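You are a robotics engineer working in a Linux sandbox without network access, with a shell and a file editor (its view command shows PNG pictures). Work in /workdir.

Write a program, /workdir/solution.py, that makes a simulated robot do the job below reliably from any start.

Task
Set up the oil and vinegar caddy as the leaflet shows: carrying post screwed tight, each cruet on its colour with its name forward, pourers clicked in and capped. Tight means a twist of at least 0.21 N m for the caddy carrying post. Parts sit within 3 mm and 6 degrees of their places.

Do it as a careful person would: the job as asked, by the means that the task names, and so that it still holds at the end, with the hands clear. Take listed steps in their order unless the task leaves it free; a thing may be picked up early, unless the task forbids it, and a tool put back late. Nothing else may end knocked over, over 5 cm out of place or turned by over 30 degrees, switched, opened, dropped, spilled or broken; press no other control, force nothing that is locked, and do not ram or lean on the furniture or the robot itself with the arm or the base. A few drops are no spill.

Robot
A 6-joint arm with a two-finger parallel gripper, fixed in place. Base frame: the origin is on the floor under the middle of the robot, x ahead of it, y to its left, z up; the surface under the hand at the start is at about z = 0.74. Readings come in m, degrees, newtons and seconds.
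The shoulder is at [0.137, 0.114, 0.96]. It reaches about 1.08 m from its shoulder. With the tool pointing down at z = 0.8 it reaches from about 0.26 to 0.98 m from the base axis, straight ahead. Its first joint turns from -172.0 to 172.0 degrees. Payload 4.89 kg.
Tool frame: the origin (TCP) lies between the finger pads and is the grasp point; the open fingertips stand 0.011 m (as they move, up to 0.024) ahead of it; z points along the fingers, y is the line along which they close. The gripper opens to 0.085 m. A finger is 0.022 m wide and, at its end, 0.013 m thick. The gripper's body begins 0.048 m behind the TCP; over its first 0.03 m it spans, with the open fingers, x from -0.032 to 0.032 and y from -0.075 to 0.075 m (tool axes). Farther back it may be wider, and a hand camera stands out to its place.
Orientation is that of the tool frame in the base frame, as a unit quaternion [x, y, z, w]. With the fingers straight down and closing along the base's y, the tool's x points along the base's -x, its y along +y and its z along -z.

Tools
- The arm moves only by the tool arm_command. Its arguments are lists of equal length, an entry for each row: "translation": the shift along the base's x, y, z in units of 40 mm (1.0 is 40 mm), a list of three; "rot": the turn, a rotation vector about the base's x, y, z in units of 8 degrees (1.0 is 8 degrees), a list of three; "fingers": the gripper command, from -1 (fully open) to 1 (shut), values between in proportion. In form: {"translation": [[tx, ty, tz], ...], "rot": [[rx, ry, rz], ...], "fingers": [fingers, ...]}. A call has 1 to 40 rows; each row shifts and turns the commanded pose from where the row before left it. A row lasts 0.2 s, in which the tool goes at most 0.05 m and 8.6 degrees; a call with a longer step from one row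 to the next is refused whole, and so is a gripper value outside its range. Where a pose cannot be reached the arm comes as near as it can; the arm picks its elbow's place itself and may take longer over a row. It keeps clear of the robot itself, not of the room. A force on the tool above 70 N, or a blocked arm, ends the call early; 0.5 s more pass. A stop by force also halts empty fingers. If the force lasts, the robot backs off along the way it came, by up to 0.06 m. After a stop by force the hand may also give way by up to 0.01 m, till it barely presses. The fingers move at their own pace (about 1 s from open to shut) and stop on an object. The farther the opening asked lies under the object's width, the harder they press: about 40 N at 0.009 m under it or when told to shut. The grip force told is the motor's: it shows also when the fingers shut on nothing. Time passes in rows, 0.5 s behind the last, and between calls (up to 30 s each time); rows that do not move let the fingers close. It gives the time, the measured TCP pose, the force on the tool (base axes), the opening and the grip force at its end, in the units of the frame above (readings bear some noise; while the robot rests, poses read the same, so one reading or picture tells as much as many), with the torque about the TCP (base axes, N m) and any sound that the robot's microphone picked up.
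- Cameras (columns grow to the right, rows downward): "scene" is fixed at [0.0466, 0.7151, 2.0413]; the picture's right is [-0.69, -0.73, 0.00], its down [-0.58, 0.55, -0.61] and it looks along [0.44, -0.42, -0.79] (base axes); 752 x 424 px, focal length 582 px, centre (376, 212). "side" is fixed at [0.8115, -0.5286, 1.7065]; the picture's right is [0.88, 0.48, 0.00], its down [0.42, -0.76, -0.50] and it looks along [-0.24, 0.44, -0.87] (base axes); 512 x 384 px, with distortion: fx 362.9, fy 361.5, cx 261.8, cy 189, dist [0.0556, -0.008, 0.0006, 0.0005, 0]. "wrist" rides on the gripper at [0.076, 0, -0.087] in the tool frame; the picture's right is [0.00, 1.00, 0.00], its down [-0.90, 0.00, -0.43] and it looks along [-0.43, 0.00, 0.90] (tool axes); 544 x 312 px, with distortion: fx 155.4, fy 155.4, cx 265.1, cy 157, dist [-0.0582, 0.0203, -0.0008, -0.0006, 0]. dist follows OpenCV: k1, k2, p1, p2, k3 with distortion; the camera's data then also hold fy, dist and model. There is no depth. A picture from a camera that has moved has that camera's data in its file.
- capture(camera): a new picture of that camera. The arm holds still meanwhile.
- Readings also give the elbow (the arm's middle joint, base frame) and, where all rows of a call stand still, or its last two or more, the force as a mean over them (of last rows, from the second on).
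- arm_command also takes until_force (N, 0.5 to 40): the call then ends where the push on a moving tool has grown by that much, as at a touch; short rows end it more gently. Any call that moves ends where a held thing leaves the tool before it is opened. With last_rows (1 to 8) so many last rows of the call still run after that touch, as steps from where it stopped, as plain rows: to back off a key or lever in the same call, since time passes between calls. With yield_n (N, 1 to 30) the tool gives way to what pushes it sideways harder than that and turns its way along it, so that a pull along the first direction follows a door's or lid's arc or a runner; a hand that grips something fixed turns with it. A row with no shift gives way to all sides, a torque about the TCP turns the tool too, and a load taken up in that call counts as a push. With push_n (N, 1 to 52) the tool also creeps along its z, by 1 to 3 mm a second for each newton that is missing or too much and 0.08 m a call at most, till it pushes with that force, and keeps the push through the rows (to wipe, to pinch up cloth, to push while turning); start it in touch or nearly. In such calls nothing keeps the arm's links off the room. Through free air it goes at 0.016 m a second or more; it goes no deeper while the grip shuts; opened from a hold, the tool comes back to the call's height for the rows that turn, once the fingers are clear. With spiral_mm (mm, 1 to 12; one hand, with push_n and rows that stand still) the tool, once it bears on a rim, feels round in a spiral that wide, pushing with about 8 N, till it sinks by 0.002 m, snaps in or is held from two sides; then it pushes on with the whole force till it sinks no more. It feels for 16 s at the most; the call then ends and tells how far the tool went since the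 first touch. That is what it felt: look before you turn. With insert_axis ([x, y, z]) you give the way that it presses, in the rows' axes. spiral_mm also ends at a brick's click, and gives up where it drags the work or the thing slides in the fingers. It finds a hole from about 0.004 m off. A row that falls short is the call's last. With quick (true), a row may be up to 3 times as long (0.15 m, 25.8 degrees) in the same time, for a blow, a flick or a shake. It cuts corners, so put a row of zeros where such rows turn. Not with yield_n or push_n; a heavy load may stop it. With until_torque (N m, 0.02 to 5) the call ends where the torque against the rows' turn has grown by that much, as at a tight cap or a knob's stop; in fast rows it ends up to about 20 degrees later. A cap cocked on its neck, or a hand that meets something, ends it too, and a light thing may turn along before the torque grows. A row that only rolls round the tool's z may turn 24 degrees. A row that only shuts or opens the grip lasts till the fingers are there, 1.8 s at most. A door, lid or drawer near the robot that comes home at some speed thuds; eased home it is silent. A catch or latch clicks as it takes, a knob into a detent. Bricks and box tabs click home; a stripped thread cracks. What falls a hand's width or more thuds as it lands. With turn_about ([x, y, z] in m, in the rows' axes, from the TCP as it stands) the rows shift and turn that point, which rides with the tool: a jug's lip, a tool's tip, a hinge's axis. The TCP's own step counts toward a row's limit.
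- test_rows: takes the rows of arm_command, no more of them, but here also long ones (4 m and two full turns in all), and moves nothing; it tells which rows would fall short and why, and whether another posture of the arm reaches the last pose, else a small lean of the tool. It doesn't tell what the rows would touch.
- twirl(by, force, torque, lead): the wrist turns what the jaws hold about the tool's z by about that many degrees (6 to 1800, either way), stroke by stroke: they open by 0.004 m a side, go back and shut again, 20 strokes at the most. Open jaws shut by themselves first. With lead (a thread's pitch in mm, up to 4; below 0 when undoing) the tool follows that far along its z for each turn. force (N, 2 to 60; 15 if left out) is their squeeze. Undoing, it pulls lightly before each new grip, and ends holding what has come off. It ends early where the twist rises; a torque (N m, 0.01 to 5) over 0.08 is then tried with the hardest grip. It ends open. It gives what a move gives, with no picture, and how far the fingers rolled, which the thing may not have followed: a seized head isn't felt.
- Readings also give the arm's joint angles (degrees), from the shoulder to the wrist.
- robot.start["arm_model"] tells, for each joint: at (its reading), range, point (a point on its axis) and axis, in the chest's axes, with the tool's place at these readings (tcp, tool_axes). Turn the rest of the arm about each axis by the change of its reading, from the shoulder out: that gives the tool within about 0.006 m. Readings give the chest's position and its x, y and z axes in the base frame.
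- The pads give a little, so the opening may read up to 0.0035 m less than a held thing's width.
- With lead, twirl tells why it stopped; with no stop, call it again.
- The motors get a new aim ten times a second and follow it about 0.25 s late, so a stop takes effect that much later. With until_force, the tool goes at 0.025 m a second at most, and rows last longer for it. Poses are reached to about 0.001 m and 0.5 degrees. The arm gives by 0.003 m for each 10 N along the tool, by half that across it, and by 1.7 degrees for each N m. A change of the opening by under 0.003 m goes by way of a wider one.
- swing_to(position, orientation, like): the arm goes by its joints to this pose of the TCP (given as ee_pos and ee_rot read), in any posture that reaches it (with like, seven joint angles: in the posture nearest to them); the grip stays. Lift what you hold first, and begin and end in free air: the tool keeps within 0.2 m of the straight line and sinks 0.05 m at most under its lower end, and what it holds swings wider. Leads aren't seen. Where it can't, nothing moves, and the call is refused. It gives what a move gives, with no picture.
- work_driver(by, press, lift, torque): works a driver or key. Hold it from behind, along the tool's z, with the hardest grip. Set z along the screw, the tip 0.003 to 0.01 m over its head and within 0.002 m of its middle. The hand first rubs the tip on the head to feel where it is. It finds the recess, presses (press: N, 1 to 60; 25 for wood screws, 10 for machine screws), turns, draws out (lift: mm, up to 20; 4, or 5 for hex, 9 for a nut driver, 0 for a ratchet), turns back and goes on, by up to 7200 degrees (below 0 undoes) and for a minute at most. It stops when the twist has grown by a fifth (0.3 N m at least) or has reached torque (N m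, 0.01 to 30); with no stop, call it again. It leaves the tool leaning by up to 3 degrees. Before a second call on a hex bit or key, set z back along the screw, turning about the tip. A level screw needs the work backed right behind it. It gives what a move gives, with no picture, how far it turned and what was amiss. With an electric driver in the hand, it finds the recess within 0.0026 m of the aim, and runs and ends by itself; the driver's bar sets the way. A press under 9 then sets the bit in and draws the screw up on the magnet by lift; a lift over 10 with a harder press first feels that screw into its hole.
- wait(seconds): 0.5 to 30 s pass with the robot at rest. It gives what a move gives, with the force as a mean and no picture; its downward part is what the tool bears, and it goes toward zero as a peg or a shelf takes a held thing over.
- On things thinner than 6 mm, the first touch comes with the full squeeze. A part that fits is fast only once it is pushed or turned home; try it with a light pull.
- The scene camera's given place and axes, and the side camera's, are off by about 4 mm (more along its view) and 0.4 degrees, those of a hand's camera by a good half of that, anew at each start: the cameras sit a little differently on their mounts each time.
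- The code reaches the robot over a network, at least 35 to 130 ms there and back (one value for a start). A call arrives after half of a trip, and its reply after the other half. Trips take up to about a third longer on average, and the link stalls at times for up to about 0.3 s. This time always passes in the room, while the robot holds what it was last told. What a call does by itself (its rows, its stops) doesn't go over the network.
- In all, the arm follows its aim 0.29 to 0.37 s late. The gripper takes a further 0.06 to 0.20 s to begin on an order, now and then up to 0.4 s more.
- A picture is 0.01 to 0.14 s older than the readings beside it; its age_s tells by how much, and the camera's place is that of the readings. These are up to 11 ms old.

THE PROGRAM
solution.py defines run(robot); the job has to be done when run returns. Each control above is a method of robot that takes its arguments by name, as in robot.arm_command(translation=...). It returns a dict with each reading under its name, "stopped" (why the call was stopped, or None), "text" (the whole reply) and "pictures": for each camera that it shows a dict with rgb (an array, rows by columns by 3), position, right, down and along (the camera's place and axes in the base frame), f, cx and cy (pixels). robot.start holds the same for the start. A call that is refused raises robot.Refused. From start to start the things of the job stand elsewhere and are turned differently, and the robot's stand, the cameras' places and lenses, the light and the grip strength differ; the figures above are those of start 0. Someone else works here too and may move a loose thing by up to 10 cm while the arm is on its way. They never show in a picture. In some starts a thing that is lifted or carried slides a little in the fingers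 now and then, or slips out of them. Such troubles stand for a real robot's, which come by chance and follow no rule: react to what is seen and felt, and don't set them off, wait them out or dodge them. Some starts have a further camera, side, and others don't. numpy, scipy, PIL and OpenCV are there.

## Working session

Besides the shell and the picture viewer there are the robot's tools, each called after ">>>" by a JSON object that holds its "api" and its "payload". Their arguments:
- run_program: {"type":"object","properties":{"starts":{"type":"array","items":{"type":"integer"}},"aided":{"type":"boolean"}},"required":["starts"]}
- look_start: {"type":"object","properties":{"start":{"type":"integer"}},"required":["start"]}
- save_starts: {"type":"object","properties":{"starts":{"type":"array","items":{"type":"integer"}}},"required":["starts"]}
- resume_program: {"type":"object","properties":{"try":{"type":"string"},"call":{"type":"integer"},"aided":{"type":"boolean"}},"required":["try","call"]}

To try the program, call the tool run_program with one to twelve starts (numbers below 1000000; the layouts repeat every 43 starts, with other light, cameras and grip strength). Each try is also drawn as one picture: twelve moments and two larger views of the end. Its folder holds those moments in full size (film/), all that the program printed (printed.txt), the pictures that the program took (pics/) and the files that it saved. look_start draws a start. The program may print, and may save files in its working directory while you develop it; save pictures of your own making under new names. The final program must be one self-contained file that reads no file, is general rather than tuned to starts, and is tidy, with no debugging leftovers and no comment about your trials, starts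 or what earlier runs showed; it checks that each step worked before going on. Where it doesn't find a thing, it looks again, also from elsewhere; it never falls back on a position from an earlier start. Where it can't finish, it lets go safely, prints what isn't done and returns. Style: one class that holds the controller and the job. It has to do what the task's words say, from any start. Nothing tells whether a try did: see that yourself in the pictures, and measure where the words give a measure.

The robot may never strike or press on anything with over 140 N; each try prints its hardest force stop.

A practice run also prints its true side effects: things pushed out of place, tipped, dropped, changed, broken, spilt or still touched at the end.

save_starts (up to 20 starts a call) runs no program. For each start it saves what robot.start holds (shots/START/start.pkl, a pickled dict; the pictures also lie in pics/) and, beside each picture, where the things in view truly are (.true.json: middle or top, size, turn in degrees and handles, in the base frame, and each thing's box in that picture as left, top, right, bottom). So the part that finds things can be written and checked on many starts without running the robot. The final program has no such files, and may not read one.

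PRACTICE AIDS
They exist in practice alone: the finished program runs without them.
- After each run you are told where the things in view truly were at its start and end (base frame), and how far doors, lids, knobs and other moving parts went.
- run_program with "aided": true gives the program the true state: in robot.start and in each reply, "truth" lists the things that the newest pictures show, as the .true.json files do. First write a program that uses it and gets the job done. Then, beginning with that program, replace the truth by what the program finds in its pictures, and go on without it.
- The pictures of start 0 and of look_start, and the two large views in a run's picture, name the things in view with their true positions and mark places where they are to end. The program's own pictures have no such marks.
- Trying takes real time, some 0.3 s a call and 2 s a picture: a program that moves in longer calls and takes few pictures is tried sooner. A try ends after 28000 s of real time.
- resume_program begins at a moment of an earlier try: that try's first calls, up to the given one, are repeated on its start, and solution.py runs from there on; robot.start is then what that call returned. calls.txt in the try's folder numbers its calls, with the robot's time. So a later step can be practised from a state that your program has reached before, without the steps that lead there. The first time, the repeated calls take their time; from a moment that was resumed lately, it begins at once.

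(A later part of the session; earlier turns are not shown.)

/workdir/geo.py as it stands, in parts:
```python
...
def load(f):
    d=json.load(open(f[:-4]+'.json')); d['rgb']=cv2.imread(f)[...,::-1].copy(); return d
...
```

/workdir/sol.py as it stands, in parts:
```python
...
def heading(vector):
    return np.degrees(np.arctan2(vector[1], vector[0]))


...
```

```bash
cd /workdir && cut -c1-260 runs/038_start33/log.txt | head -120
```

```text
[19|9] get_bearings eye [-1.8  0.8  0.4] [-3.9  3.2  3. ] floor 0.7404 wood [ 19.6  27.1 500.4] ['wall', 'leaflet', 'holder']
[65|30] survey 16 loose, fixtures ['wall', 'leaflet', 'holder'] cpu 38
    pourer@[1025.5 -272.   764.4] t0 L0.45 S0.78 err[ -9.5 -77.    0.4] t0
[71|33] inspect pillar@[582.8 106.8 760.4] t0 L0.52 S0.99 err[-0.2  0.8  0.4] t0
[79|34] pick pillar gap 12 tilt 0 w 17.9 F 40.0 inhand [-1.6  0.  36.4]
[83|35]    held pillar@[666.6  -0.3 824.4] t0 L0.00 S0.00 err[-0.4 -0.3  0.4] t0
[85|35]      .  {'until_force': 4} [665.2  -0.  818.5] F [-0.6, 0.4, -1.5] w 0.0179 
[86|35]      .  {'until_force': 4} [665.3  -0.8 810.4] F [-0.5, -0.1, 0.1] w 0.0179 stopped in row 11: touch
[87|35]      .  {'push_n': 10, 'insert_axis': [0, 0, -1]} [665.5  -0.8 798.9] F [-5.3, -2.0, 10.5] w 0.0179 
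[88|35]      .  {'push_n': 10, 'insert_axis': [0, 0, -1]} [665.5  -0.8 798.9] F [-5.4, -1.4, 10.1] w 0.0179 
[91|35] set_in ('pillar', None, -168) hover 0.96 [-0.1  0.5  0. ] click False fast True base@[674.9 167.4 776.4] t0 L0.00 S0.00 err[-0.1  1.4  0.4] t0 dyaw 0.2
[95|37] check_seat off [ 0.1  0.2 -0.1] pillar@[666.9  -0.  782.3] t0 L0.61 S0.99 err[-0.1  1.   0.3] t0
[95|37] mount ('pillar', None, -168) t 193.1 cpu 40
[101|40] inspect pillar@[721.6 -52.3 760.4] t0 L0.61 S0.99 err[-0.4  1.7  0.4] t0
[109|41] pick pillar gap 12 tilt 0 w 18.1 F 39.7 inhand [ 0.5  0.  36.4]
[113|42]    held pillar@[683.8 335.7 823.2] t0 L0.00 S0.00 err[-1.2 -0.3  0.2] t0
[115|42]      .  {'until_force': 4} [684.2 335.4 819.3] F [-0.4, -0.1, -0.5] w 0.0181 
[116|42]      .  {'until_force': 4} [683.7 335.2 811.7] F [0.1, 0.3, 0.2] w 0.0181 stopped in row 11: touch
[117|42]      .  {'push_n': 10, 'insert_axis': [0, 0, -1]} [683.3 334.2 798.7] F [-3.4, -5.3, 8.3] w 0.0181 
[118|42]      .  {'push_n': 10, 'insert_axis': [0, 0, -1]} [683.3 334.2 798.7] F [-3.4, -4.6, 10.2] w 0.0181 
[121|42] set_in ('pillar', None, 168) hover 0.94 [-0.3 -0.2  0. ] click False fast True base@[675.2 167.9 776.4] t0 L0.00 S0.00 err[0.2 1.9 0.4] t0 dyaw 0.2
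[125|44] check_seat off [-0.2  0.1  0. ] pillar@[683.2 335.7 782.4] t0 L0.59 S1.00 err[-0.8  1.7  0.4] t0
[125|44] mount ('pillar', None, 168) t 249.2 cpu 44
[131|47] inspect rail@[835.6  91.4 758.1] t0 L0.60 S0.79 err[-0.4  1.4  1.1] t0 dyaw 0.0
[139|48] pick rail gap 12 tilt 0 w 58.0 F 39.2 inhand [-0.2  0.  10.4]
[143|49]    held rail@[672.  167.  842.3] t0 L0.00 S0.00 err[-0.  -1.   5.3] t0 dyaw -0.4
[145|49]      .  {'until_force': 4} [675.4 167.1 829. ] F [0.4, -0.1, -0.1] w 0.058 
[146|49]      .  {'until_force': 4} [675.5 167.2 827.9] F [0.6, -0.6, 0.5] w 0.058 stopped in row 5: touch
[147|49]      .  {'push_n': 10, 'insert_axis': [0, 0, -1]} [675.7 167.3 827.8] F [-2.2, 0.1, 10.1] w 0.058 
[148|49]      .  {'push_n': 10, 'insert_axis': [0, 0, -1], 'spiral_mm': 4} [676.6 165.7 809.9] F [0.4, 0.1, 0.3] w 0.058 went: [0.0007, -0.0013, -0.0178] | sank
[149|49]      .  {'push_n': 10, 'insert_axis': [0, 0, -1], 'spiral_mm': 4} [674.1 163.6 810. ] F [0.0, -0.8, 1.5] w 0.058 went: [-0.0022, -0.0024, 0.0] | sank
[150|49]      .  {'push_n': 10, 'insert_axis': [0, 0, -1]} [674.2 163.9 809.9] F [-2.4, -0.5, 8.9] w 0.058 
[150|49] !! set_in RuntimeError("the rail doesn't go in")  set_in
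[155|49]      .  {'until_force': 2} [835.5  92.5 770.2] F [-0.1, -0.4, -0.1] w 0.058 stopped in row 20: touch
[158|49] put_down rail [835.6  91.4 754.6]
[162|51]    seen rail@[672.4 167.  796.3] t0 L0.45 S0.26 err[-163.6   76.    39.3] t0 dyaw 175.7
[162|51] !! check_seat RuntimeError("the rail doesn't sit in its place")  check_seat
[205|72] survey 14 loose, fixtures ['wall', 'leaflet', 'holder'] cpu 75
    pourer@[1025.7 -272.1  764.4] t0 L0.54 S0.81 err[ -9.3 -77.1   0.4] t0
[211|75] inspect rail@[835.6  92.2 758.2] t0 L0.62 S0.79 err[-0.4  1.2  1.2] t0 dyaw 0.2
[219|76] pick rail gap 12 tilt 0 w 58.0 F 39.2 inhand [-0.1  0.   9.6]
[223|77]    held rail@[673.6 165.5 842.3] t0 L0.00 S0.00 err[-0.4 -0.5  4.3] t0 dyaw 0.0
[225|77]      .  {'until_force': 4} [675.1 168.5 828.2] F [-0.3, 0.2, -0.9] w 0.058 
[226|77]      .  {'until_force': 4} [675.  167.1 826.2] F [-1.3, -0.3, -0.2] w 0.058 stopped in row 5: touch
[227|77]      .  {'push_n': 10, 'insert_axis': [0, 0, -1]} [675.2 167.1 826.2] F [-1.1, -0.3, 8.9] w 0.058 
[228|77]      .  {'push_n': 10, 'insert_axis': [0, 0, -1], 'spiral_mm': 4} [675.4 165.  808.5] F [-0.7, -0.3, 1.2] w 0.058 went: [0.0001, -0.0022, -0.0178] | sank
[229|77]      .  {'push_n': 10, 'insert_axis': [0, 0, -1], 'spiral_mm': 4} [674.1 162.8 808.4] F [0.1, -0.4, -0.1] w 0.058 went: [-0.0013, -0.0022, 0.0] | sank
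[230|77]      .  {'push_n': 10, 'insert_axis': [0, 0, -1]} [674.2 163.2 808.4] F [-1.5, -0.1, 9.4] w 0.058 
[230|77] !! set_in RuntimeError("the rail doesn't go in")  set_in
[235|77]      .  {'until_force': 2} [835.6  91.5 774.1] F [0.5, -0.8, 0.2] w 0.058 stopped in row 14: touch
[238|77] put_down rail [835.6  92.2 754.7]
[242|79]    seen rail@[672.6 166.2 796.4] t0 L0.45 S0.26 err[-163.4   75.2   39.4] t0 dyaw 175.6
[242|79] !! check_seat RuntimeError("the rail doesn't sit in its place")  check_seat
[285|100] survey 14 loose, fixtures ['wall', 'leaflet', 'holder'] cpu 107
    pourer@[1025.6 -272.2  764.4] t0 L0.56 S0.78 err[ -9.4 -77.2   0.4] t0
[291|103] inspect rail@[835.5  91.7 758.1] t0 L0.62 S0.77 err[-0.5  0.7  1.1] t0 dyaw 0.4
[299|104] pick rail gap 12 tilt 0 w 58.0 F 38.8 inhand [1.6 0.  9.3]
[303|105]    held rail@[675.3 166.6 843.3] t0 L0.00 S0.00 err[ 0.3 -0.4 13.3] t0 dyaw -0.3
[305|105]      .  {'until_force': 4} [675.4 168.9 834.5] F [0.2, -0.6, 0.2] w 0.058 stopped in row 6: touch
[306|105]      .  {'push_n': 10, 'insert_axis': [0, 0, -1]} [675.5 169.  834.5] F [-1.8, -0.1, 8.6] w 0.058 
[307|105]      .  {'push_n': 10, 'insert_axis': [0, 0, -1], 'spiral_mm': 4} [674.2 166.2 816.8] F [-1.0, 0.5, 1.7] w 0.058 went: [-0.001, -0.0028, -0.0177] | sank
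[308|105]      .  {'push_n': 10, 'insert_axis': [0, 0, -1], 'spiral_mm': 4} [675.1 163.5 816.7] F [-0.4, -0.4, 0.3] w 0.058 went: [0.0006, -0.0026, 0.0] | sank
[309|105]      .  {'push_n': 10, 'insert_axis': [0, 0, -1]} [675.  163.8 816.7] F [-0.8, -0.8, 9.5] w 0.058 
[309|105] !! set_in RuntimeError("the rail doesn't go in")  set_in
[312|105]      .  {} [836.6  91.  845.6] F [-0.6, 0.6, 2.4] w 0.0168 stopped in row 35: the held thing left the tool
[312|105] !! put_down RuntimeError('the rail slipped out of the fingers')  send
[313|105] end cpu 119.123534568
```

```bash
cd /workdir && cut -c1-360 runs/038_start40/log.txt | head -60; ls runs/037_start33 runs/037_start38
```

```text
[19|9] get_bearings eye [ 1.5  0.2 -1.9] [-1.1 -0.5  2.4] floor 0.7396 wood [ 21.9  27.8 467.3] ['wall', 'leaflet', 'holder']
[65|30] survey 16 loose, fixtures ['wall', 'leaflet', 'holder'] cpu 39
    pourer@[ 326.6 -702.9  763.6] t0 L0.70 S0.79 err[ 2.6 84.1 -0.4] t0
[70|32]      .  {} [ 157.6 -378.5  913.1] F [-1.3, 0.9, 0.5] w 0.0851 out of reach, approached as far as the arm can: row 6 (row 6: the arm would meet the robot's body; short by 0.009 m and 2.0 degrees)
[70|32] !! inspect RuntimeError('the arm stopped short (out of reach)')  send
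[74|32]      .  {} [ 152.5 -395.5  962. ] F [0.0, -0.1, -0.2] w 0.0851 out of reach, approached as far as the arm can: row 3 (row 3: the arm would meet the robot's body; short by 0.009 m and 1.0 degrees)
[74|32] !! survey RuntimeError('the arm stopped short (out of reach)')  send
[120|53] survey 16 loose, fixtures ['wall', 'leaflet', 'holder'] cpu 67
    pourer@[ 326.5 -703.4  763.6] t0 L0.72 S0.71 err[ 2.5 83.6 -0.4] t0
[125|55]      .  {} [ 157.3 -377.4  912.1] F [0.0, 0.1, 0.0] w 0.0851 out of reach, approached as far as the arm can: row 6 (row 6: the arm would meet the robot's body; short by 0.006 m and 2.0 degrees)
[125|55] !! inspect RuntimeError('the arm stopped short (out of reach)')  send
[128|55]      .  {} [ 157.2 -377.2  933.8] F [-0.5, -0.3, -0.3] w 0.0851 out of reach, approached as far as the arm can: row 2 (row 2: the arm would meet the robot's body; short by 0.009 m and 0.0 degrees)
[129|55]      .  {} [ 157.3 -377.3  937. ] F [-0.1, -0.1, 0.2] w 0.0851 out of reach, approached as far as the arm can: row 1 (row 1: the arm would meet the robot's body; short by 0.015 m and 0.0 degrees)
[129|55] end cpu 67.696873217
runs/037_start33:
calls.txt
film
film.png
pics
printed.txt
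solution.py

runs/037_start38:
calls.txt
film
film.png
pics
printed.txt
solution.py
```

```bash
cd /workdir && for f in runs/0[23]*/log.txt; do if grep -q "doesn't go in" $f; then echo "== $f"; grep -B8 "!!.*doesn't go in" $f | grep -E "held|push_n|touch|!!" | sed -e "s/, 'insert_axis': \[0, 0, -1\]//" -e 's/L0.00 S0.00//' | cut -c1-200; fi; done | head -230
```

```text
== runs/020_start30/log.txt
[639|174]    held cap@[775.4 204.9 980.5] t0  err[-0.6 -0.1 -0.5] t0
[642|174]      .  {'until_force': 4} [720.3 236.4 947.8] F [-1.5, -0.3, 4.8] w 0.0158 stopped in row 4: touch
[643|174]      .  {'push_n': 6, 'spiral_mm': 4} [721.1 235.6 948.1] F [-1.8, -0.7, 5.4] w 0.0158 went: [0.0007, -0.0006, 0.0]
[644|174]      .  {'push_n': 6, 'spiral_mm': 4} [721.9 235.1 948.1] F [-0.9, 0.2, 7.7] w 0.0158 went: [0.0009, -0.0008, 0.0]
[644|174] !! set_in RuntimeError("the cap doesn't go in")  set_in
== runs/020_start5/log.txt
[441|125]    held cruet-red@[731.4 148.  968.1] t12  err[ 1.4 -0.   3.1] t10 dyaw -2.7
[445|125]      .  {'until_force': 4} [637.4  99.2 930.1] F [-0.1, -0.2, 0.0] w 0.0243 stopped in row 8: touch
[446|125]      .  {'push_n': 8, 'spiral_mm': 4} [637.6  95.1 928. ] F [1.1, -0.4, 6.6] w 0.0243 went: [0.0003, -0.0042, -0.002]
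[447|125]      .  {'push_n': 8, 'spiral_mm': 4} [635.4  92.8 926.4] F [3.0, -3.5, 7.6] w 0.0243 went: [-0.0025, -0.0022, -0.0016]
[447|125] !! set_in RuntimeError("the cruet doesn't go in")  set_in
[665|188]    held cap@[721.4 299.2 984. ] t1  err[ 1.4  0.2 -0. ] t1
[669|188]      .  {'until_force': 4} [674.3 349.7 926.3] F [-0.8, -0.1, -0.2] w 0.0159 stopped in row 27: touch
[670|188]      .  {'push_n': 6, 'spiral_mm': 4} [673.8 350.  926.4] F [0.8, 0.6, 5.3] w 0.0159 went: [-0.0003, 0.0002, 0.0]
[671|188]      .  {'push_n': 6, 'spiral_mm': 4} [674.4 351.  926.3] F [-0.3, -1.3, 6.6] w 0.0159 went: [0.0003, 0.001, 0.0001]
[671|188] !! set_in RuntimeError("the cap doesn't go in")  set_in
[737|213]    held cap@[723.3 302.5 980.1] t1  err[2.3 0.5 0.1] t1
[740|213]      .  {'until_force': 4} [675.8 359.1 941.9] F [-0.4, -1.2, 6.8] w 0.0156 stopped in row 4: touch
[741|213]      .  {'push_n': 6, 'spiral_mm': 4} [676.5 360.2 942.2] F [-1.3, -1.5, 7.5] w 0.0156 went: [0.0009, 0.0009, 0.0]
[742|213]      .  {'push_n': 6, 'spiral_mm': 4} [676.2 359.8 942.3] F [-0.1, -0.9, 6.2] w 0.0156 went: [-0.0007, -0.0001, 0.0]
[742|213] !! set_in RuntimeError("the cap doesn't go in")  set_in
== runs/022_start23/log.txt
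[266|70]    held cruet-green@[706.7 106.2 967.7] t12  err[3.7 0.2 0.7] t8 dyaw -0.9
[270|70]      .  {'until_force': 4} [622.  157.  925.8] F [0.4, -0.8, 1.0] w 0.0253 stopped in row 9: touch
[271|70]      .  {'push_n': 8} [622.3 156.8 925.5] F [-0.6, -1.6, 5.5] w 0.0253 
[272|70]      .  {'push_n': 8, 'spiral_mm': 4} [621.8 157.  926.1] F [-1.8, -2.0, 6.9] w 0.0243 went: [-0.0005, 0.0002, 0.0006]
[273|70]      .  {'push_n': 8, 'spiral_mm': 4} [621.5 157.1 925.9] F [-2.6, -0.2, 6.6] w 0.0243 went: [-0.0004, 0.0002, -0.0002]
[273|70] !! set_in RuntimeError("the cruet doesn't go in")  set_in
== runs/024_start12/log.txt
[83|35]    held pillar@[536.8 342.6 822.5] t0  err[-3.2 -2.4 10.5] t4
[85|35]      .  {'until_force': 4} [538.3 343.6 824.3] F [0.5, -0.3, 0.1] w 0.0174 stopped in row 9: touch
[86|35]      .  {'push_n': 10} [539.3 343.6 823.9] F [-0.2, 1.0, 11.3] w 0.0174 
[87|35]      .  {'push_n': 10, 'spiral_mm': 4} [537.2 341.5 809.6] F [0.6, 0.1, 0.1] w 0.0174 went: [-0.0024, -0.002, -0.0141] | sank
[88|35]      .  {'push_n': 10, 'spiral_mm': 4} [533.3 340.6 808.9] F [-2.6, 1.4, 0.3] w 0.0174 went: [-0.004, -0.0008, -0.0006] | sank
[89|35]      .  {'push_n': 10} [533.4 340.6 808.8] F [-4.1, 1.3, 9.6] w 0.0174 
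[89|35] !! set_in RuntimeError("the pillar doesn't go in")  set_in
== runs/026_start18/log.txt
[143|49]    held rail@[584.  109.6 842.3] t0  err[-0.  -0.4  4.3] t0 dyaw 0.0
[146|49]      .  {'until_force': 4} [584.1 109.5 809. ] F [-0.1, -0.2, 0.1] w 0.0578 stopped in row 22: touch
[147|49]      .  {'push_n': 10} [584.2 109.5 809. ] F [-2.4, -0.2, 9.6] w 0.0578 
[148|49]      .  {'push_n': 10, 'spiral_mm': 4} [582.4 107.2 808.8] F [0.6, -0.6, -0.2] w 0.0578 went: [-0.0019, -0.0023, -0.0001] | sank
[149|49]      .  {'push_n': 10, 'spiral_mm': 4} [582.7 109.5 808.8] F [-2.1, 2.2, 2.5] w 0.0578 went: [0.0, 0.0018, -0.0001] | sank
[150|49]      .  {'push_n': 10} [582.8 108.8 808.6] F [-1.8, 0.9, 7.1] w 0.0578 
[150|49] !! set_in RuntimeError("the rail doesn't go in")  set_in
== runs/032_start52/log.txt
[155|63]    held pillar@[761.8 -89.8 823.8] t0  err[-0.2  0.2  4.8] t1
[158|63]      .  {'until_force': 4} [759.6 -90.  811.8] F [-1.1, -3.2, -1.0] w 0.0175 stopped in row 7: touch
[159|63]      .  {'push_n': 10} [759.5 -90.  801.2] F [-1.5, -3.1, 11.4] w 0.0175 
[160|63]      .  {'push_n': 10, 'spiral_mm': 4} [759.4 -91.7 801.3] F [-0.6, -0.2, 1.0] w 0.0175 went: [-0.0003, -0.0017, 0.0001] | sank
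[161|63]      .  {'push_n': 10, 'spiral_mm': 4} [756.9 -89.5 801.2] F [-0.5, -0.8, 0.8] w 0.0175 went: [-0.0024, 0.0021, 0.0] | sank
[162|63]      .  {'push_n': 10} [757.3 -89.7 801.1] F [-1.7, 0.6, 9.2] w 0.0175 
[162|63] !! set_in RuntimeError("the pillar doesn't go in")  set_in
== runs/034_start68/log.txt
[112|42]    held pillar@[644.8 306.  823.8] t0  err[-0.2  0.   9.8] t0
[114|42]      .  {'until_force': 4} [645.2 305.4 819.4] F [-0.5, -1.3, -0.3] w 0.0175 stopped in row 9: touch
[115|42]      .  {'push_n': 10} [645.  305.4 807.2] F [-4.0, -4.3, 11.8] w 0.0175 
[116|42]      .  {'push_n': 10, 'spiral_mm': 4} [645.6 302.6 806.9] F [1.5, -1.9, 1.4] w 0.0175 went: [0.0005, -0.0026, -0.0002] | sank
[117|42]      .  {'push_n': 10, 'spiral_mm': 4} [644.3 301.5 806.8] F [-0.6, 0.3, 0.1] w 0.0175 went: [-0.0011, -0.0016, -0.0002] | sank
[118|42]      .  {'push_n': 10} [645.1 301.7 806.2] F [-1.5, -0.2, 9.1] w 0.0175 
[118|42] !! set_in RuntimeError("the pillar doesn't go in")  set_in
== runs/034_start70/log.txt
[577|154]    held cap@[549.9 257.6 958.6] t0  err[ 0.9  0.6 -0.4] t0
[580|154]      .  {'until_force': 4} [549.4 257.2 949.5] F [0.2, -0.1, 0.7] w 0.0163 stopped in row 10: touch
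[581|154]      .  {'push_n': 6} [550.2 257.5 949.6] F [0.0, -1.0, 6.8] w 0.0163 
[582|154]      .  {'push_n': 6, 'spiral_mm': 4} [550.4 258.8 949.6] F [0.2, -0.9, 7.9] w 0.0163 went: [0.0001, 0.0013, 0.0001]
[583|154]      .  {'push_n': 6, 'spiral_mm': 4} [550.8 260.1 949.7] F [0.0, -0.2, 5.6] w 0.0163 went: [0.0005, 0.0014, 0.0001]
[583|154] !! set_in RuntimeError("the cap doesn't go in")  set_in
== runs/034_start72/log.txt
[363|97]    held cruet-blue@[610.2 -26.8 889.4] t0  err[ 0.2  0.2 -0.6] t1 dyaw -0.6
[366|97]      .  {'until_force': 4} [613.2 -28.5 930. ] F [1.0, 0.0, 0.6] w 0.0253 stopped in row 8: touch
[367|97]      .  {'push_n': 8} [613.4 -28.5 929.8] F [-1.1, 0.9, 6.6] w 0.0253 
[368|97]      .  {'push_n': 8, 'spiral_mm': 4} [616.3 -31.2 928.4] F [-0.1, 0.9, 7.7] w 0.0249 went: [0.003, -0.0024, -0.0015]
[369|97]      .  {'push_n': 8, 'spiral_mm': 4} [620.3 -33.1 927.5] F [-2.8, 1.9, 6.8] w 0.0244 went: [0.0039, -0.0021, -0.0008]
[369|97] !! set_in RuntimeError("the cruet doesn't go in")  set_in
== runs/035_start62/log.txt
[332|91]    held cruet-blue@[612.4  -4.1 889.8] t0  err[ 0.4 -1.1 -0.2] t1 dyaw -0.4
[335|91]      .  {'until_force': 4} [611.1  -4.4 929.2] F [0.2, 0.0, -0.1] w 0.0246 stopped in row 10: touch
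[336|91]      .  {'push_n': 8} [610.9  -4.6 929.1] F [1.0, -0.6, 6.5] w 0.0246 
[337|91]      .  {'push_n': 8, 'spiral_mm': 4} [611.1  -5.2 926.9] F [-0.9, -0.7, 7.2] w 0.0241 went: [0.0002, -0.0005, -0.002]
[338|91]      .  {'push_n': 8, 'spiral_mm': 4} [611.1  -5.5 926.5] F [-1.9, -1.9, 9.0] w 0.0241 went: [0.0001, -0.0003, -0.0004]
[338|91] !! set_in RuntimeError("the cruet doesn't go in")  set_in
== runs/038_start33/log.txt
[143|49]    held rail@[672.  167.  842.3] t0  err[-0.  -1.   5.3] t0 dyaw -0.4
[146|49]      .  {'until_force': 4} [675.5 167.2 827.9] F [0.6, -0.6, 0.5] w 0.058 stopped in row 5: touch
[147|49]      .  {'push_n': 10} [675.7 167.3 827.8] F [-2.2, 0.1, 10.1] w 0.058 
[148|49]      .  {'push_n': 10, 'spiral_mm': 4} [676.6 165.7 809.9] F [0.4, 0.1, 0.3] w 0.058 went: [0.0007, -0.0013, -0.0178] | sank
[149|49]      .  {'push_n': 10, 'spiral_mm': 4} [674.1 163.6 810. ] F [0.0, -0.8, 1.5] w 0.058 went: [-0.0022, -0.0024, 0.0] | sank
[150|49]      .  {'push_n': 10} [674.2 163.9 809.9] F [-2.4, -0.5, 8.9] w 0.058 
[150|49] !! set_in RuntimeError("the rail doesn't go in")  set_in
[223|77]    held rail@[673.6 165.5 842.3] t0  err[-0.4 -0.5  4.3] t0 dyaw 0.0
[226|77]      .  {'until_force': 4} [675.  167.1 826.2] F [-1.3, -0.3, -0.2] w 0.058 stopped in row 5: touch
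[227|77]      .  {'push_n': 10} [675.2 167.1 826.2] F [-1.1, -0.3, 8.9] w 0.058 
[228|77]      .  {'push_n': 10, 'spiral_mm': 4} [675.4 165.  808.5] F [-0.7, -0.3, 1.2] w 0.058 went: [0.0001, -0.0022, -0.0178] | sank
[229|77]      .  {'push_n': 10, 'spiral_mm': 4} [674.1 162.8 808.4] F [0.1, -0.4, -0.1] w 0.058 went: [-0.0013, -0.0022, 0.0] | sank
[230|77]      .  {'push_n': 10} [674.2 163.2 808.4] F [-1.5, -0.1, 9.4] w 0.058 
[230|77] !! set_in RuntimeError("the rail doesn't go in")  set_in
[303|105]    held rail@[675.3 166.6 843.3] t0  err[ 0.3 -0.4 13.3] t0 dyaw -0.3
[305|105]      .  {'until_force': 4} [675.4 168.9 834.5] F [0.2, -0.6, 0.2] w 0.058 stopped in row 6: touch
[306|105]      .  {'push_n': 10} [675.5 169.  834.5] F [-1.8, -0.1, 8.6] w 0.058 
[307|105]      .  {'push_n': 10, 'spiral_mm': 4} [674.2 166.2 816.8] F [-1.0, 0.5, 1.7] w 0.058 went: [-0.001, -0.0028, -0.0177] | sank
[308|105]      .  {'push_n': 10, 'spiral_mm': 4} [675.1 163.5 816.7] F [-0.4, -0.4, 0.3] w 0.058 went: [0.0006, -0.0026, 0.0] | sank
[309|105]      .  {'push_n': 10} [675.  163.8 816.7] F [-0.8, -0.8, 9.5] w 0.058 
[309|105] !! set_in RuntimeError("the rail doesn't go in")  set_in
```

```bash
cd /workdir && ls runs/037_start33/pics | wc -l; ls runs/037_start33/pics | tail -5; cat runs/037_start33/printed.txt; wc -l runs/037_start33/calls.txt; grep -n "spiral" runs/037_start33/calls.txt | cut -c1-250 | tail -30; head -5 runs/037_start33/calls.txt | cut -c1-300
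```

```text
746
994_wrist.png
996_wrist.json
996_wrist.png
998_wrist.json
998_wrist.png
the red cap: the cap doesn't go in.
the red cap: the cap doesn't go in.
the red cap: the cap doesn't go in.
the red cap: the cap doesn't go in.
the red cap: the cap doesn't go in.
the red cap: the cap doesn't go in.
the red cap: the cap doesn't go in.
the red cap: the cap doesn't go in.
Stopped, as the red cap didn't work in 8 tries. Not done or not checked: the red cap, the green cap, the yellow cap, the blue cap.
1228 runs/037_start33/calls.txt
1 0.9 s arm_command
2 7.9 s arm_command
3 8.0 s capture
4 11.7 s arm_command
5 11.7 s capture
```

```bash
cd /workdir && sed -n 625,760p runs/037_start33/calls.txt | awk '{printf "%s:%s ", $1, substr($4,1,3)}'; echo; ls runs/037_start33/pics/*.png | xargs -n1 basename | sort -n | awk -F_ '$1>600{printf "%s ",$1}'; cat runs/037_start33/pics/996_wrist.json | head -c 700
```

```text
625:cap 626:arm 627:cap 628:arm 629:arm 630:cap 631:arm 632:arm 633:arm 634:arm 635:arm 636:arm 637:arm 638:arm 639:cap 640:arm 641:arm 642:arm 643:arm 644:arm 645:arm 646:arm 647:cap 648:arm 649:cap 650:arm 651:cap 652:arm 653:cap 654:arm 655:cap 656:arm 657:arm 658:cap 659:arm 660:arm 661:arm 662:arm 663:arm 664:arm 665:arm 666:arm 667:cap 668:arm 669:arm 670:arm 671:arm 672:arm 673:arm 674:arm 675:arm 676:arm 677:arm 678:arm 679:arm 680:arm 681:arm 682:arm 683:cap 684:arm 685:cap 686:arm 687:cap 688:arm 689:cap 690:arm 691:cap 692:arm 693:cap 694:arm 695:cap 696:arm 697:cap 698:arm 699:cap 700:arm 701:cap 702:arm 703:cap 704:arm 705:cap 706:arm 707:cap 708:arm 709:cap 710:arm 711:cap 712:arm 713:cap 714:arm 715:cap 716:arm 717:cap 718:arm 719:cap 720:arm 721:cap 722:arm 723:cap 724:arm 725:cap 726:arm 727:cap 728:arm 729:cap 730:arm 731:cap 732:arm 733:cap 734:arm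 735:arm 736:cap 737:arm 738:arm 739:arm 740:arm 741:arm 742:arm 743:arm 744:arm 745:cap 746:arm 747:arm 748:arm 749:arm 750:arm 751:arm 752:arm 753:arm 754:arm 755:arm 756:arm 757:arm 758:arm 759:arm 760:arm 
605 614 616 618 620 622 625 634 643 645 647 649 651 654 663 671 673 676 678 680 683 692 700 702 704 706 708 712 721 738 740 742 744 746 748 750 752 754 756 758 760 762 764 766 768 770 772 774 776 778 780 782 785 787 789 792 801 818 820 822 824 826 828 830 832 834 836 838 840 842 844 846 848 850 852 854 856 858 860 862 865 867 869 872 881 898 900 902 904 906 908 910 912 914 916 918 920 922 924 926 928 930 932 934 936 938 940 942 944 946 948 952 961 977 979 981 983 985 988 990 992 994 996 998 1000 1002 1004 1006 1008 1010 1012 1014 1016 1018 1020 1022 1024 1026 1028 1031 1040 1057 1059 1061 1063 1065 1067 1069 1071 1073 1075 1077 1079 1081 1083 1085 1087 1089 1091 1093 1095 1098 1100 1102 1104 1106 1108 1111 1120 1136 1139 1141 1143 1145 1147 1149 1151 1153 1155 1157 1159 1161 1163 1165 1167 1169 1171 1173 1175 1177 1179 1181 1183 1185 1187 1190 1199 1216 1218 1220 1222 1224 1226 1228 1230 1232 1234 1236 1238 1240 1242 1244 1246 1248 1250 1252 1254 1256 1258 1260 1262 1264 1266 1270 1279 {"position": [0.7332, 0.5204, 1.0103], "right": [-0.0015, 1.0, -0.0025], "down": [0.7939, 0.0028, 0.6081], "along": [0.6081, -0.0011, -0.7939], "f": 155.4, "cx": 265.1, "cy": 157.0, "fy": 155.4, "dist": [-0.0582, 0.0203, -0.0008, -0.0006, 0], "model": "radial", "age_s": 0.029}
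```

```bash
cd /workdir && P=runs/037_start33/pics; cat mont.py; python mont.py 2 2 150,20,400,220 $P/692_wrist.png $P/721_wrist.png $P/801_wrist.png $P/881_wrist.png $P/704_wrist.png $P/706_wrist.png
```

```text
import sys,cv2,numpy as np
def mont(ims,cols,s=1,out='v/a.png',labels=None):
    ims=[cv2.resize(i,None,fx=s,fy=s,interpolation=cv2.INTER_CUBIC if s>1 else cv2.INTER_AREA) for i in ims]
    h=max(i.shape[0] for i in ims);w=max(i.shape[1] for i in ims)
    ims=[cv2.copyMakeBorder(i,0,h-i.shape[0],0,w-i.shape[1],0) for i in ims]
    if labels:
        for i,l in zip(ims,labels): cv2.putText(i,str(l),(3,14),0,.5,(0,255,255),1)
    while len(ims)%cols: ims.append(ims[0]*0)
    cv2.imwrite(out,np.vstack([np.hstack(ims[i:i+cols]) for i in range(0,len(ims),cols)])[...,::-1])
if __name__=='__main__':
    cols=int(sys.argv[1]);s=float(sys.argv[2]);box=sys.argv[3]
    ims=[cv2.imread(f)[...,::-1].copy() for f in sys.argv[4:]]
    if box!='-':
        x0,y0,x1,y1=map(int,box.split(','));ims=[i[y0:y1,x0:x1] for i in ims]
    mont(ims,cols,s,labels=[f.split('/')[-1][:-4] for f in sys.argv[4:]])
```

View /workdir/v/a.png

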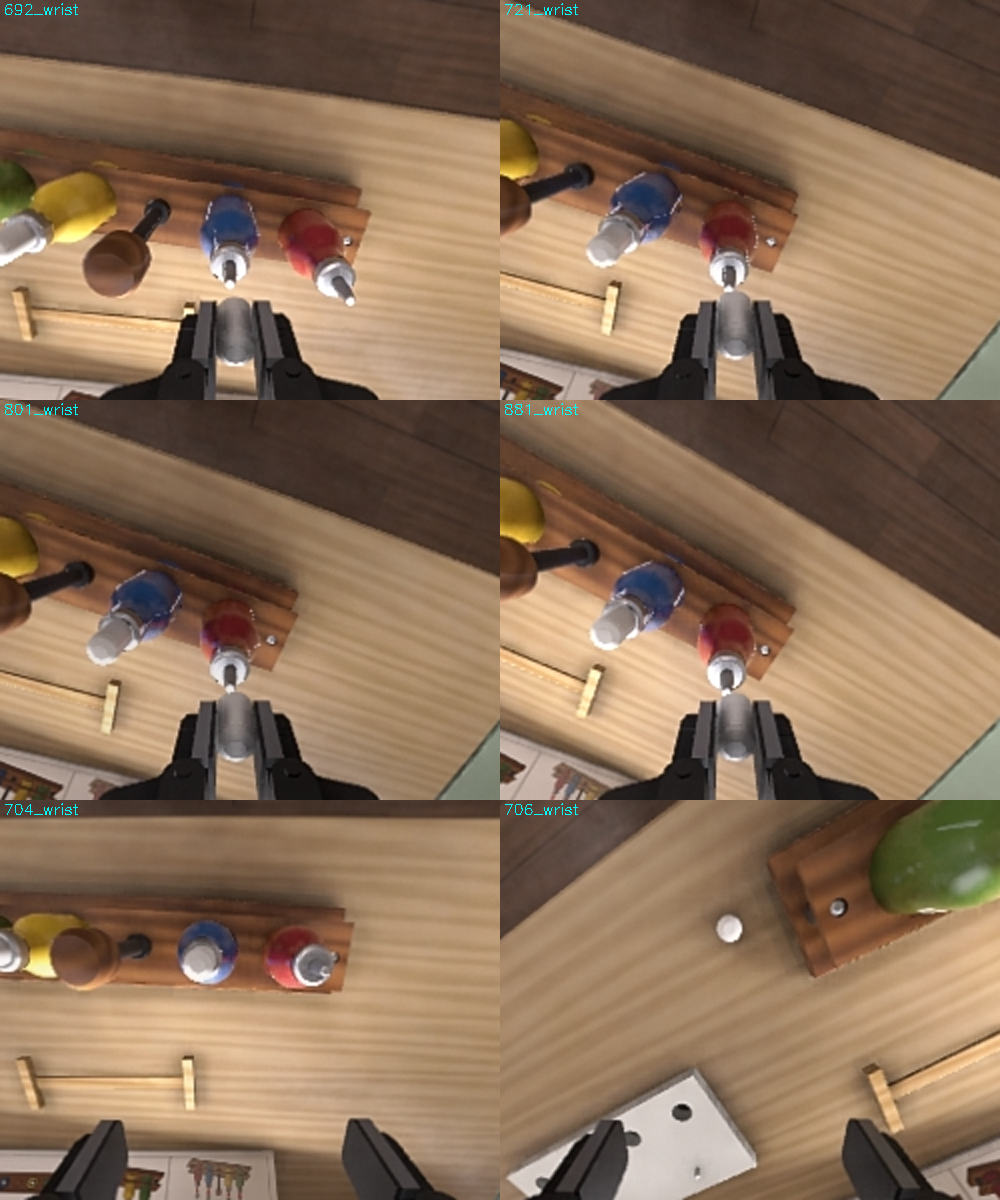

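```bash
cd /workdir && cat > t65.py <<'E'
import json,numpy as np,sol
for n in (634,663,692,721,801,881,961,1040,1120,1199,1279):
    j=json.load(open(f'runs/037_start33/pics/{n}_wrist.json'))
    A=np.array([j['right'],j['down'],j['along']]); R=A.T@sol.CAMERA_AXES
    print(n,(np.array(j['position'])-R@sol.CAMERA).round(4), round(sol.heading(R[:,1])))
E
python t65.py; awk '$1>130 && $1<420{printf "%s:%s:%s ", $1, int($2), substr($4,1,1)}' runs/037_start38/calls.txt; cat runs/037_start38/printed.txt
```

```text
634 [0.6668 0.0402 0.9773] 87
663 [0.6681 0.1043 0.9757] 87
692 [0.6763 0.2254 0.9768] 97
721 [0.6763 0.2917 0.9767] 107
801 [0.6772 0.292  0.977 ] 107
881 [0.6748 0.2918 0.9777] 117
961 [0.6778 0.2932 0.9772] 107
1040 [0.6778 0.2939 0.9766] 107
1120 [0.6755 0.2917 0.9789] 127
1199 [0.674  0.2927 0.9794] 117
1279 [0.6762 0.2916 0.9785] 127
131:287:a 132:287:c 133:289:a 134:290:a 135:294:a 136:296:a 137:297:a 138:299:a 139:300:a 140:305:a 141:305:c 142:307:a 143:310:a 144:316:a 145:317:a 146:319:a 147:321:a 148:322:a 149:328:a 150:328:c 151:331:a 152:331:c 153:334:a 154:334:c 155:340:a 156:340:c 157:344:a 158:344:c 159:346:a 160:351:a 161:351:c 162:352:a 163:354:a 164:358:a 165:359:a 166:360:a 167:362:a 168:364:a 169:368:a 170:371:a 171:376:a 172:378:a 173:379:a 174:381:a 175:384:a 176:384:c 177:388:a 178:388:c 179:390:a 180:393:a 181:393:c 182:394:a 183:396:a 184:400:a 185:401:a 186:402:a 187:404:a 188:405:a 189:411:a 190:412:c 191:414:a 192:417:a 193:419:a 194:421:a 195:427:a 196:434:a 197:436:a 198:437:a 199:445:a 200:447:a 201:451:a 202:452:a 203:454:a 204:455:a 205:460:a 206:460:c 207:463:a 208:463:c 209:470:a 210:470:c 211:473:a 212:473:c 213:476:a 214:477:c 215:480:a 216:480:c 217:483:a 218:483:c 219:487:a 220:487:c 221:490:a 222:490:c 223:493:a 224:493:c 225:497:a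 226:497:c 227:500:a 228:500:c 229:504:a 230:504:c 231:507:a 232:508:c 233:511:a 234:511:c 235:514:a 236:515:c 237:517:a 238:517:c 239:520:a 240:520:c 241:524:a 242:524:c 243:527:a 244:527:c 245:530:a 246:530:c 247:533:a 248:533:c 249:536:a 250:536:c 251:564:a 252:564:c 253:570:a 254:570:c 255:574:a 256:574:c 257:576:a 258:579:a 259:579:c 260:580:a 261:582:a 262:586:a 263:588:a 264:589:a 265:590:a 266:592:a 267:598:a 268:598:c 269:600:a 270:603:a 271:605:a 272:606:a 273:611:a 274:629:a 275:631:a 276:632:a 277:640:a 278:643:a 279:644:a 280:645:a 281:647:a 282:649:a 283:653:a 284:653:c 285:656:a 286:656:c 287:662:a 288:662:c 289:666:a 290:666:c 291:669:a 292:669:c 293:672:a 294:672:c 295:675:a 296:675:c 297:678:a 298:678:c 299:682:a 300:682:c 301:685:a 302:685:c 303:689:a 304:689:c 305:692:a 306:692:c 307:695:a 308:696:c 309:699:a 310:699:c 311:702:a 312:703:c 313:706:a 314:706:c 315:709:a 316:709:c 317:712:a 318:712:c 319:715:a 320:715:c 321:718:a 322:718:c 323:721:a 324:721:c 325:724:a 326:725:c 327:728:a 328:728:c 329:766:a 330:767:a 331:767:c 332:771:a 333:771:c 334:776:a 335:776:c 336:780:a 337:780:c 338:783:a 339:783:c 340:787:a 341:787:c 342:791:a 343:791:c 344:795:a 345:795:c 346:798:a 347:798:c 348:802:a 349:802:c 350:805:a 351:805:c 352:809:a 353:809:c 354:812:a 355:812:c 356:816:a 357:816:c 358:819:a 359:819:c 360:822:a 361:822:c 362:825:a 363:825:c 364:828:a 365:828:c 366:831:a 367:831:c 368:834:a 369:834:c 370:837:a 371:837:c 372:872:a 373:872:c 374:877:a 375:879:a 376:881:a 377:883:a 378:883:c 379:886:a 380:886:c 381:892:a 382:892:c 383:896:a 384:896:c 385:899:a 386:899:c 387:903:a 388:903:c 389:906:a 390:906:c 391:909:a 392:909:c 393:912:a 394:912:c 395:916:a 396:916:c 397:919:a 398:919:c 399:923:a 400:923:c 401:926:a 402:926:c 403:930:a 404:930:c 405:933:a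 406:933:c 407:937:a 408:937:c 409:940:a 410:940:c 411:943:a 412:943:c 413:946:a 414:946:c 415:949:a 416:949:c 417:952:a 418:952:c 419:955:a the post: the post doesn't go in.
the post: the post doesn't go in.
the post: the caddy isn't where it was.
the post: the caddy isn't where it was.
the post: the caddy isn't where it was.
the post: the caddy isn't where it was.
the post: the caddy isn't where it was.
the post: the caddy isn't where it was.
Stopped, as the post didn't work in 8 tries. Not done or not checked: the post, the green cruet, the yellow cruet, the blue cruet, the red cruet, the green pourer, the yellow pourer, the blue pourer, the red pourer, the green cap, the yellow cap, the blue cap, the red cap.
```

```bash
cd /workdir && cat > t66.py <<'E'
import re,glob,numpy as np
rows=[]
for f in sorted(glob.glob('runs/03[3458]*/log.txt')):
    for l in open(f):
        m=re.search(r'check_seat off \[(.*?)\] (pourer|cap)-(\w+)@.*? S([\d.]+) err\[(.*?)\] t([\d.]+)',l)
        if m:
            off=np.array(m[1].split(),float); err=np.array(m[5].split(),float)
            if np.linalg.norm(err)<10: rows.append((m[2],m[3],off,err,float(m[6]),f))
for k in('pourer','cap'):
  for c in('green','yellow','blue','red'):
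    R=[r for r in rows if r[0]==k and r[1]==c]
    e=np.array([np.linalg.norm(r[3][:2]) for r in R]); ec=np.array([np.linalg.norm((r[3]-r[2])[:2]) for r in R]); o=np.array([np.linalg.norm(r[2][:2]) for r in R])
    print(k,c,len(R),'seen err rms %.2f max %.1f | cruet-based rms %.2f max %.1f | off rms %.2f max %.1f'%(np.sqrt((e**2).mean()),e.max(),np.sqrt((ec**2).mean()),ec.max(),np.sqrt((o**2).mean()),o.max()),max(r[4] for r in R))
E
python t66.py; cat src/d_see.py | sed -n 1,292p | grep -n "def " 
```

```text
pourer green 15 seen err rms 1.24 max 1.7 | cruet-based rms 1.20 max 1.6 | off rms 0.34 max 0.6 0.0
pourer yellow 13 seen err rms 1.35 max 2.0 | cruet-based rms 1.34 max 2.0 | off rms 0.34 max 0.7 0.0
pourer blue 16 seen err rms 1.32 max 2.0 | cruet-based rms 1.28 max 1.9 | off rms 0.33 max 0.8 0.0
pourer red 19 seen err rms 1.24 max 2.1 | cruet-based rms 1.24 max 2.1 | off rms 0.33 max 0.6 0.0
cap green 42 seen err rms 1.26 max 2.1 | cruet-based rms 1.12 max 2.1 | off rms 0.62 max 1.3 0.0
cap yellow 42 seen err rms 1.23 max 2.2 | cruet-based rms 1.06 max 1.9 | off rms 0.69 max 1.4 0.0
cap blue 42 seen err rms 1.20 max 2.2 | cruet-based rms 1.09 max 1.9 | off rms 0.61 max 1.1 0.0
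cap red 42 seen err rms 1.36 max 2.8 | cruet-based rms 1.10 max 1.7 | off rms 0.77 max 1.7 0.0
4:    def caddy(self):
7:    def room(self, *left_out):
11:    def wanted(self):
16:    def missing(self):
20:    def ground_under(self, point, kind):
29:    def find_base(self, views, centre, radius, step):
40:    def learn_wood(self, views):
53:    def find_table(self, views):
60:        def weights(x, y):
69:    def find_flat(self, kind, views, others, height=0):
74:        def weights(x, y):
98:    def find_rail(self, views):
108:    def find_flats(self, views):
117:    def ground_mask(self, view, others):
126:    def masks_for(self, kind, views, others):
138:    def seeds(self, views, masks, grid, tones, heights, blur):
150:    def refine(self, part, views, others):
155:    def fit_rail(self, rail, views, others):
168:    def explain(self, views, masks, others, seed, kinds, colour=None):
191:    def find_parts(self, views, centre, radius, known, wanted):
220:    def get_bearings(self):
255:    def survey(self, shift):
272:    def move_caddy(self, base):
278:    def fit_caddy(self, views, search):
```

```bash
cd /workdir && sed -n 1,40p src/d_see.py; sed -n 146,156p src/d_see.py; sed -n 252,292p src/d_see.py; cat rd.py | head -50; grep -n "^def " src/b_vision.py
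```

```text
    # ---- Finding things ----

    def caddy(self):
        return [self.base] + self.mounted if self.base else []

    def room(self, *left_out):
        """Everything known to stand about, but for the things named and the one in the hand."""
        return without(self.caddy() + self.loose + self.fixtures + self.cradles, self.held, *left_out)

    def wanted(self):
        """The round parts that aren't on the caddy yet, as (kind, colour)."""
        return [(kind, colour if kind == "cruet" else None) for kind, colour, at in STEPS
                if kind in ROUND and not self.fitted(kind, at)]

    def missing(self):
        """The kinds of the parts that are neither on the caddy nor known to stand about."""
        return list(Counter(kind for kind, _ in self.wanted()) - Counter(item.kind for item in self.loose))

    def ground_under(self, point, kind):
        """The height at which a part stands at a point: on the table, the base or the holder, or in its holes."""
        for item in self.room():
            if item.kind in ("base", "holder") and covers(item, point, 0.002):
                hole = np.linalg.norm(local(item, point)[:2] / MM - HOLDER_HOLES, axis=1).min()
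                sunk = (item.kind, kind) == ("holder", "pourer") and hole < 14
                return self.floor + (FLAT[item.kind][2] - sunk * FITS["pourer"][0]) * MM
        return self.floor

    def find_base(self, views, centre, radius, step):
        """The base where the four coloured discs show, or None."""
        grid = plan_grid(np.r_[centre[:2], self.floor + FLAT["base"][2] * MM], radius, step)
        tones = [paint_tones(red - 0.05, yellow - 0.03) for red, yellow, _ in (log_colour(v.rgb) for v in views)]
        layers = [(np.max([mosaic([view], grid, [np.uint8(tone[colour] * 255)])[0]
                           for view, tone in zip(views, tones)], axis=0),
                   lambda x, y, at=at: contrast(np.hypot(x - at, y) < 24, np.hypot(x - at, y) < 32))
                  for colour, at in DISCS.items()]
        score, place, yaw = best_match(grid, layers, range(0, 360, 5))
        return thing("base", [*place[:2], self.floor], turn(UP, yaw)) if score > 1.7 else None

    def learn_wood(self, views):
        peaks = (best > 0.3) & (best == cv2.dilate(best, np.ones((2 * round(1.5 * blur) + 3,) * 2)))
        points = (grid + np.take(heights, np.argmax(layers, axis=0))[..., None] * MM * UP)[peaks]
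        return points[np.argsort(-best[peaks])]

    def refine(self, part, views, others):
        """Fits a round part's outline to the views; a standing part keeps its height."""
        slack = [0.004, 0.004, 0, 0, 0, 0] if is_standing(part) else [0.004, 0.004, 0.002, 0.08, 0.08, 0.15]
        part.support, _ = align([part], views, others, slack, 5)

    def fit_rail(self, rail, views, others):
        """Fits the loose rail to the views: as it was noted if that does, else as it may have come to lean."""
            raise RuntimeError("the base doesn't fit its pictures")
        self.eye_error, self.floor = coarse + fine, self.base.pos[2]

    def survey(self, shift):
        """Looks over the whole table, twice if a part doesn't show, and notes afresh where everything stands."""
        self.opening, views, yaw = OPEN, [], heading(self.table.rot[:, 1])
        for aside, nearer in ((shift, 0), (shift + 0.08, 0.06)):
            for row, (middle, back) in enumerate(((-0.21, 0.02), (-0.02, 0.07), (0.17, 0.14))):
                for along in (np.linspace(-0.5, 0.5, 7) + aside)[::1 if row % 2 else -1]:
                    strip = world(self.table, [[along, middle - 0.09, 0], [along, middle + 0.09, 0]])
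                    views.append(self.look(strip, world(self.table, [along, middle - back + nearer, 0.27]), yaw, 20))
            self.fit_caddy(views, True)
            self.find_flats(views)
            self.cradles = self.cradles or [thing("cradle", rail.pos - CRADLE_HEIGHT * MM * UP, rail.rot)
                                            for rail in self.loose if rail.pos[2] > self.floor + 0.007]
            self.loose += self.find_parts(views, self.table.pos, TABLE[0] * MM / 2 + 0.02, self.room(), self.wanted())
            self.survey_views = views
            if not self.missing():
                break

    def move_caddy(self, base):
        """Notes that the base, with all that is on it, stands at another pose."""
        rot = turn(UP, heading(base.rot[:, 0]) - heading(self.base.rot[:, 0]))
        for item in self.caddy()[::-1]:
            item.pos, item.rot = base.pos + rot @ (item.pos - self.base.pos), rot @ item.rot

    def fit_caddy(self, views, search):
        """Fits the base and all that is on it to the views. Returns whether it was found."""
        others = without(self.loose, self.held) + ([self.carried()] if self.held else [])
        caddy = [copy_of(item) for item in self.caddy()]
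        if align(caddy, views, others, [0.002, 0.002, 0, 0, 0, 0.01])[0] > 0.45:
            frame = [item for item in caddy if item.kind in ("base", "pillar", "post")]
            align(frame, views, without(caddy, *frame) + others, [0.001, 0.001, 0, 0, 0, 0.005], 3)
            self.move_caddy(caddy[0])
            return True
        found = search and self.find_base(views, self.base.pos, 0.3, 0.004)
        if not found:
            return False
        self.move_caddy(found)
        align(self.caddy(), views, others, [0.006, 0.006, 0, 0, 0, 0.05], 10)
        return self.fit_caddy(views, False)
import pickle,numpy as np,sol
from sol import *
np.set_printoptions(precision=2,suppress=True,linewidth=220)
def shots(run):
    f=open(f'runs/{run}/shots.pk','rb')
    while True:
        try: yield pickle.load(f)
        except EOFError: return
def view_of(c,eye=None,wood=None):
    v=make_view(c,c['eye_error'] if eye is None else eye)
    hand=SimpleNamespace(solids=hand_of(round(c['w']/MM))[0],pos=c['ee_pos'],rot=c['ee_rot'])
    v.free&=~cover(v,[hand],3)
    w=c['wood'] if wood is None else wood
    if w is not None: add_tones(v,w)
    return v
def items_of(c): return [thing(k,p,r,col) for k,col,p,r in c['items']]
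def truth_of(c,name): return [t for t in c['truth'] or [] if name in t['name']]
def draw(v,items,scale=2):
    im=cv2.resize(v.rgb,None,fx=scale,fy=scale,interpolation=cv2.INTER_CUBIC)
    for it in items:
        if it.kind in('wall','cradle'): continue
        p,_=outline(v,it)
        if len(p):
            for u in project(v,p):
                if abs(u).max()<2000: cv2.circle(im,tuple(np.int32((u+.5)*scale-.5)),0,(0,255,0) if it.kind in ROUND else (255,0,255),-1)
    return im
def unwrap(v,cr):
    a=np.radians(np.arange(180,360,1)+.5); h=np.arange(90,30,-.5)
    P=np.dstack(np.broadcast_arrays(21.7*np.cos(a)[None],21.7*np.sin(a)[None],h[:,None]))*MM
    return np.uint8(sample(v.rgb,project(v,world(cr,P))))
def job_of(c,start=0):
    st=pickle.load(open(f'shots/{start}/start.pkl','rb')); j=Caddy(SimpleNamespace(start=st,Refused=KeyError))
    its=items_of(c); j.base=its[0]; j.floor=c['floor']; j.wood=c['wood']; j.eye_error=c['eye_error']
    j.fixtures=[i for i in its if i.kind in('wall','leaflet','holder','cradle')]
    j.loose=[i for i in its[1:] if i.kind not in('wall','leaflet','holder','cradle')]
    w=j.fixtures[0]; j.table=thing('table',world(w,[0,-TABLE[1]/2*MM,0]),w.rot)
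    return j
3:def make_view(picture, eye_error=np.zeros(6)):
19:def remount(view, error):
25:def project(view, points):
30:def sample(image, pixels):
36:def cover(view, items, grow=0):
51:def log_colour(rgb):
57:def paint_tones(red, yellow):
66:def add_tones(view, wood):
89:def discount(view, item):
101:def plan_grid(centre, half_size, step):
107:def mosaic(views, grid, images, masks=None):
117:def best_match(grid, layers, yaws, radius=0.25):
133:def contrast(inside, around):
137:def outline(view, item):
171:def edge_profiles(view, points, normals, offsets):
180:def align(items, views, others, slack, reach=6.0):
230:def likeness(views, masks, kind, colour, feet, rots):
247:def resting_poses(kind, params, floor):
256:def likely_poses(views, masks, kind, colour, seed, floor, lying):
290:def ink_profiles(view, cruet, others):
317:def read_name(cruet, views, others):
```

```bash
cd /workdir && cat > t65.py <<'E'
import json,numpy as np,sol,glob,os
ns=sorted(int(os.path.basename(f).split('_')[0]) for f in glob.glob('runs/037_start33/pics/*_wrist.json'))
for n in [n for n in ns if 545<n<722]:
    j=json.load(open(f'runs/037_start33/pics/{n}_wrist.json'))
    A=np.array([j['right'],j['down'],j['along']]); R=A.T@sol.CAMERA_AXES
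    print(n,(np.array(j['position'])-R@sol.CAMERA).round(3), round(sol.heading(R[:,1])),end=' | ')
E
python t65.py
```

```text
551 [0.731 0.15  0.96 ] 127 | 553 [0.627 0.229 0.966] 127 | 555 [0.731 0.201 0.973] 90 | 557 [ 0.937 -0.151  0.898] -120 | 559 [ 0.913 -0.255  0.899] -135 | 561 [ 0.913 -0.221  0.899] -135 | 564 [ 1.028 -0.193  0.835] 110 | 573 [0.672 0.227 0.952] 57 | 582 [0.74  0.182 0.961] 57 | 584 [0.796 0.286 0.947] 42 | 586 [0.734 0.24  0.975] 90 | 588 [ 0.924 -0.207  0.898] -135 | 590 [ 0.89  -0.328  0.898] -135 | 593 [ 0.942 -0.134  0.897] -90 | 596 [ 1.019 -0.271  0.832] -90 | 605 [0.677 0.286 0.952] -33 | 614 [0.638 0.227 0.961] -33 | 616 [0.791 0.218 0.946] -18 | 618 [0.726 0.088 1.   ] 90 | 620 [ 0.765 -0.211  0.897] 90 | 622 [ 0.679 -0.281  0.913] 90 | 625 [ 0.691 -0.212  0.812] 90 | 634 [0.667 0.04  0.977] 87 | 643 [0.744 0.035 0.967] 87 | 645 [ 0.741 -0.081  0.963] 102 | 647 [0.728 0.131 0.999] 90 | 649 [ 0.687 -0.212  0.899] 90 | 651 [ 0.598 -0.146  0.912] 90 | 654 [ 0.61  -0.211  0.815] 60 | 663 [0.668 0.104 0.976] 87 | 671 [0.747 0.101 0.966] 87 | 673 [ 0.744 -0.014  0.962] 103 | 676 [0.732 0.203 1.001] 90 | 678 [ 0.765 -0.267  0.899] 90 | 680 [ 0.679 -0.201  0.912] 90 | 683 [ 0.692 -0.269  0.813] 60 | 692 [0.676 0.225 0.977] 97 | 700 [0.752 0.234 0.966] 97 | 702 [0.752 0.1   0.963] 97 | 704 [0.734 0.242 1.001] 90 | 706 [ 0.712 -0.095  0.897] 60 | 708 [ 0.632 -0.152  0.912] 75 | 712 [ 0.647 -0.058  0.813] 160 | 721 [0.676 0.292 0.977] 107 | 
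```

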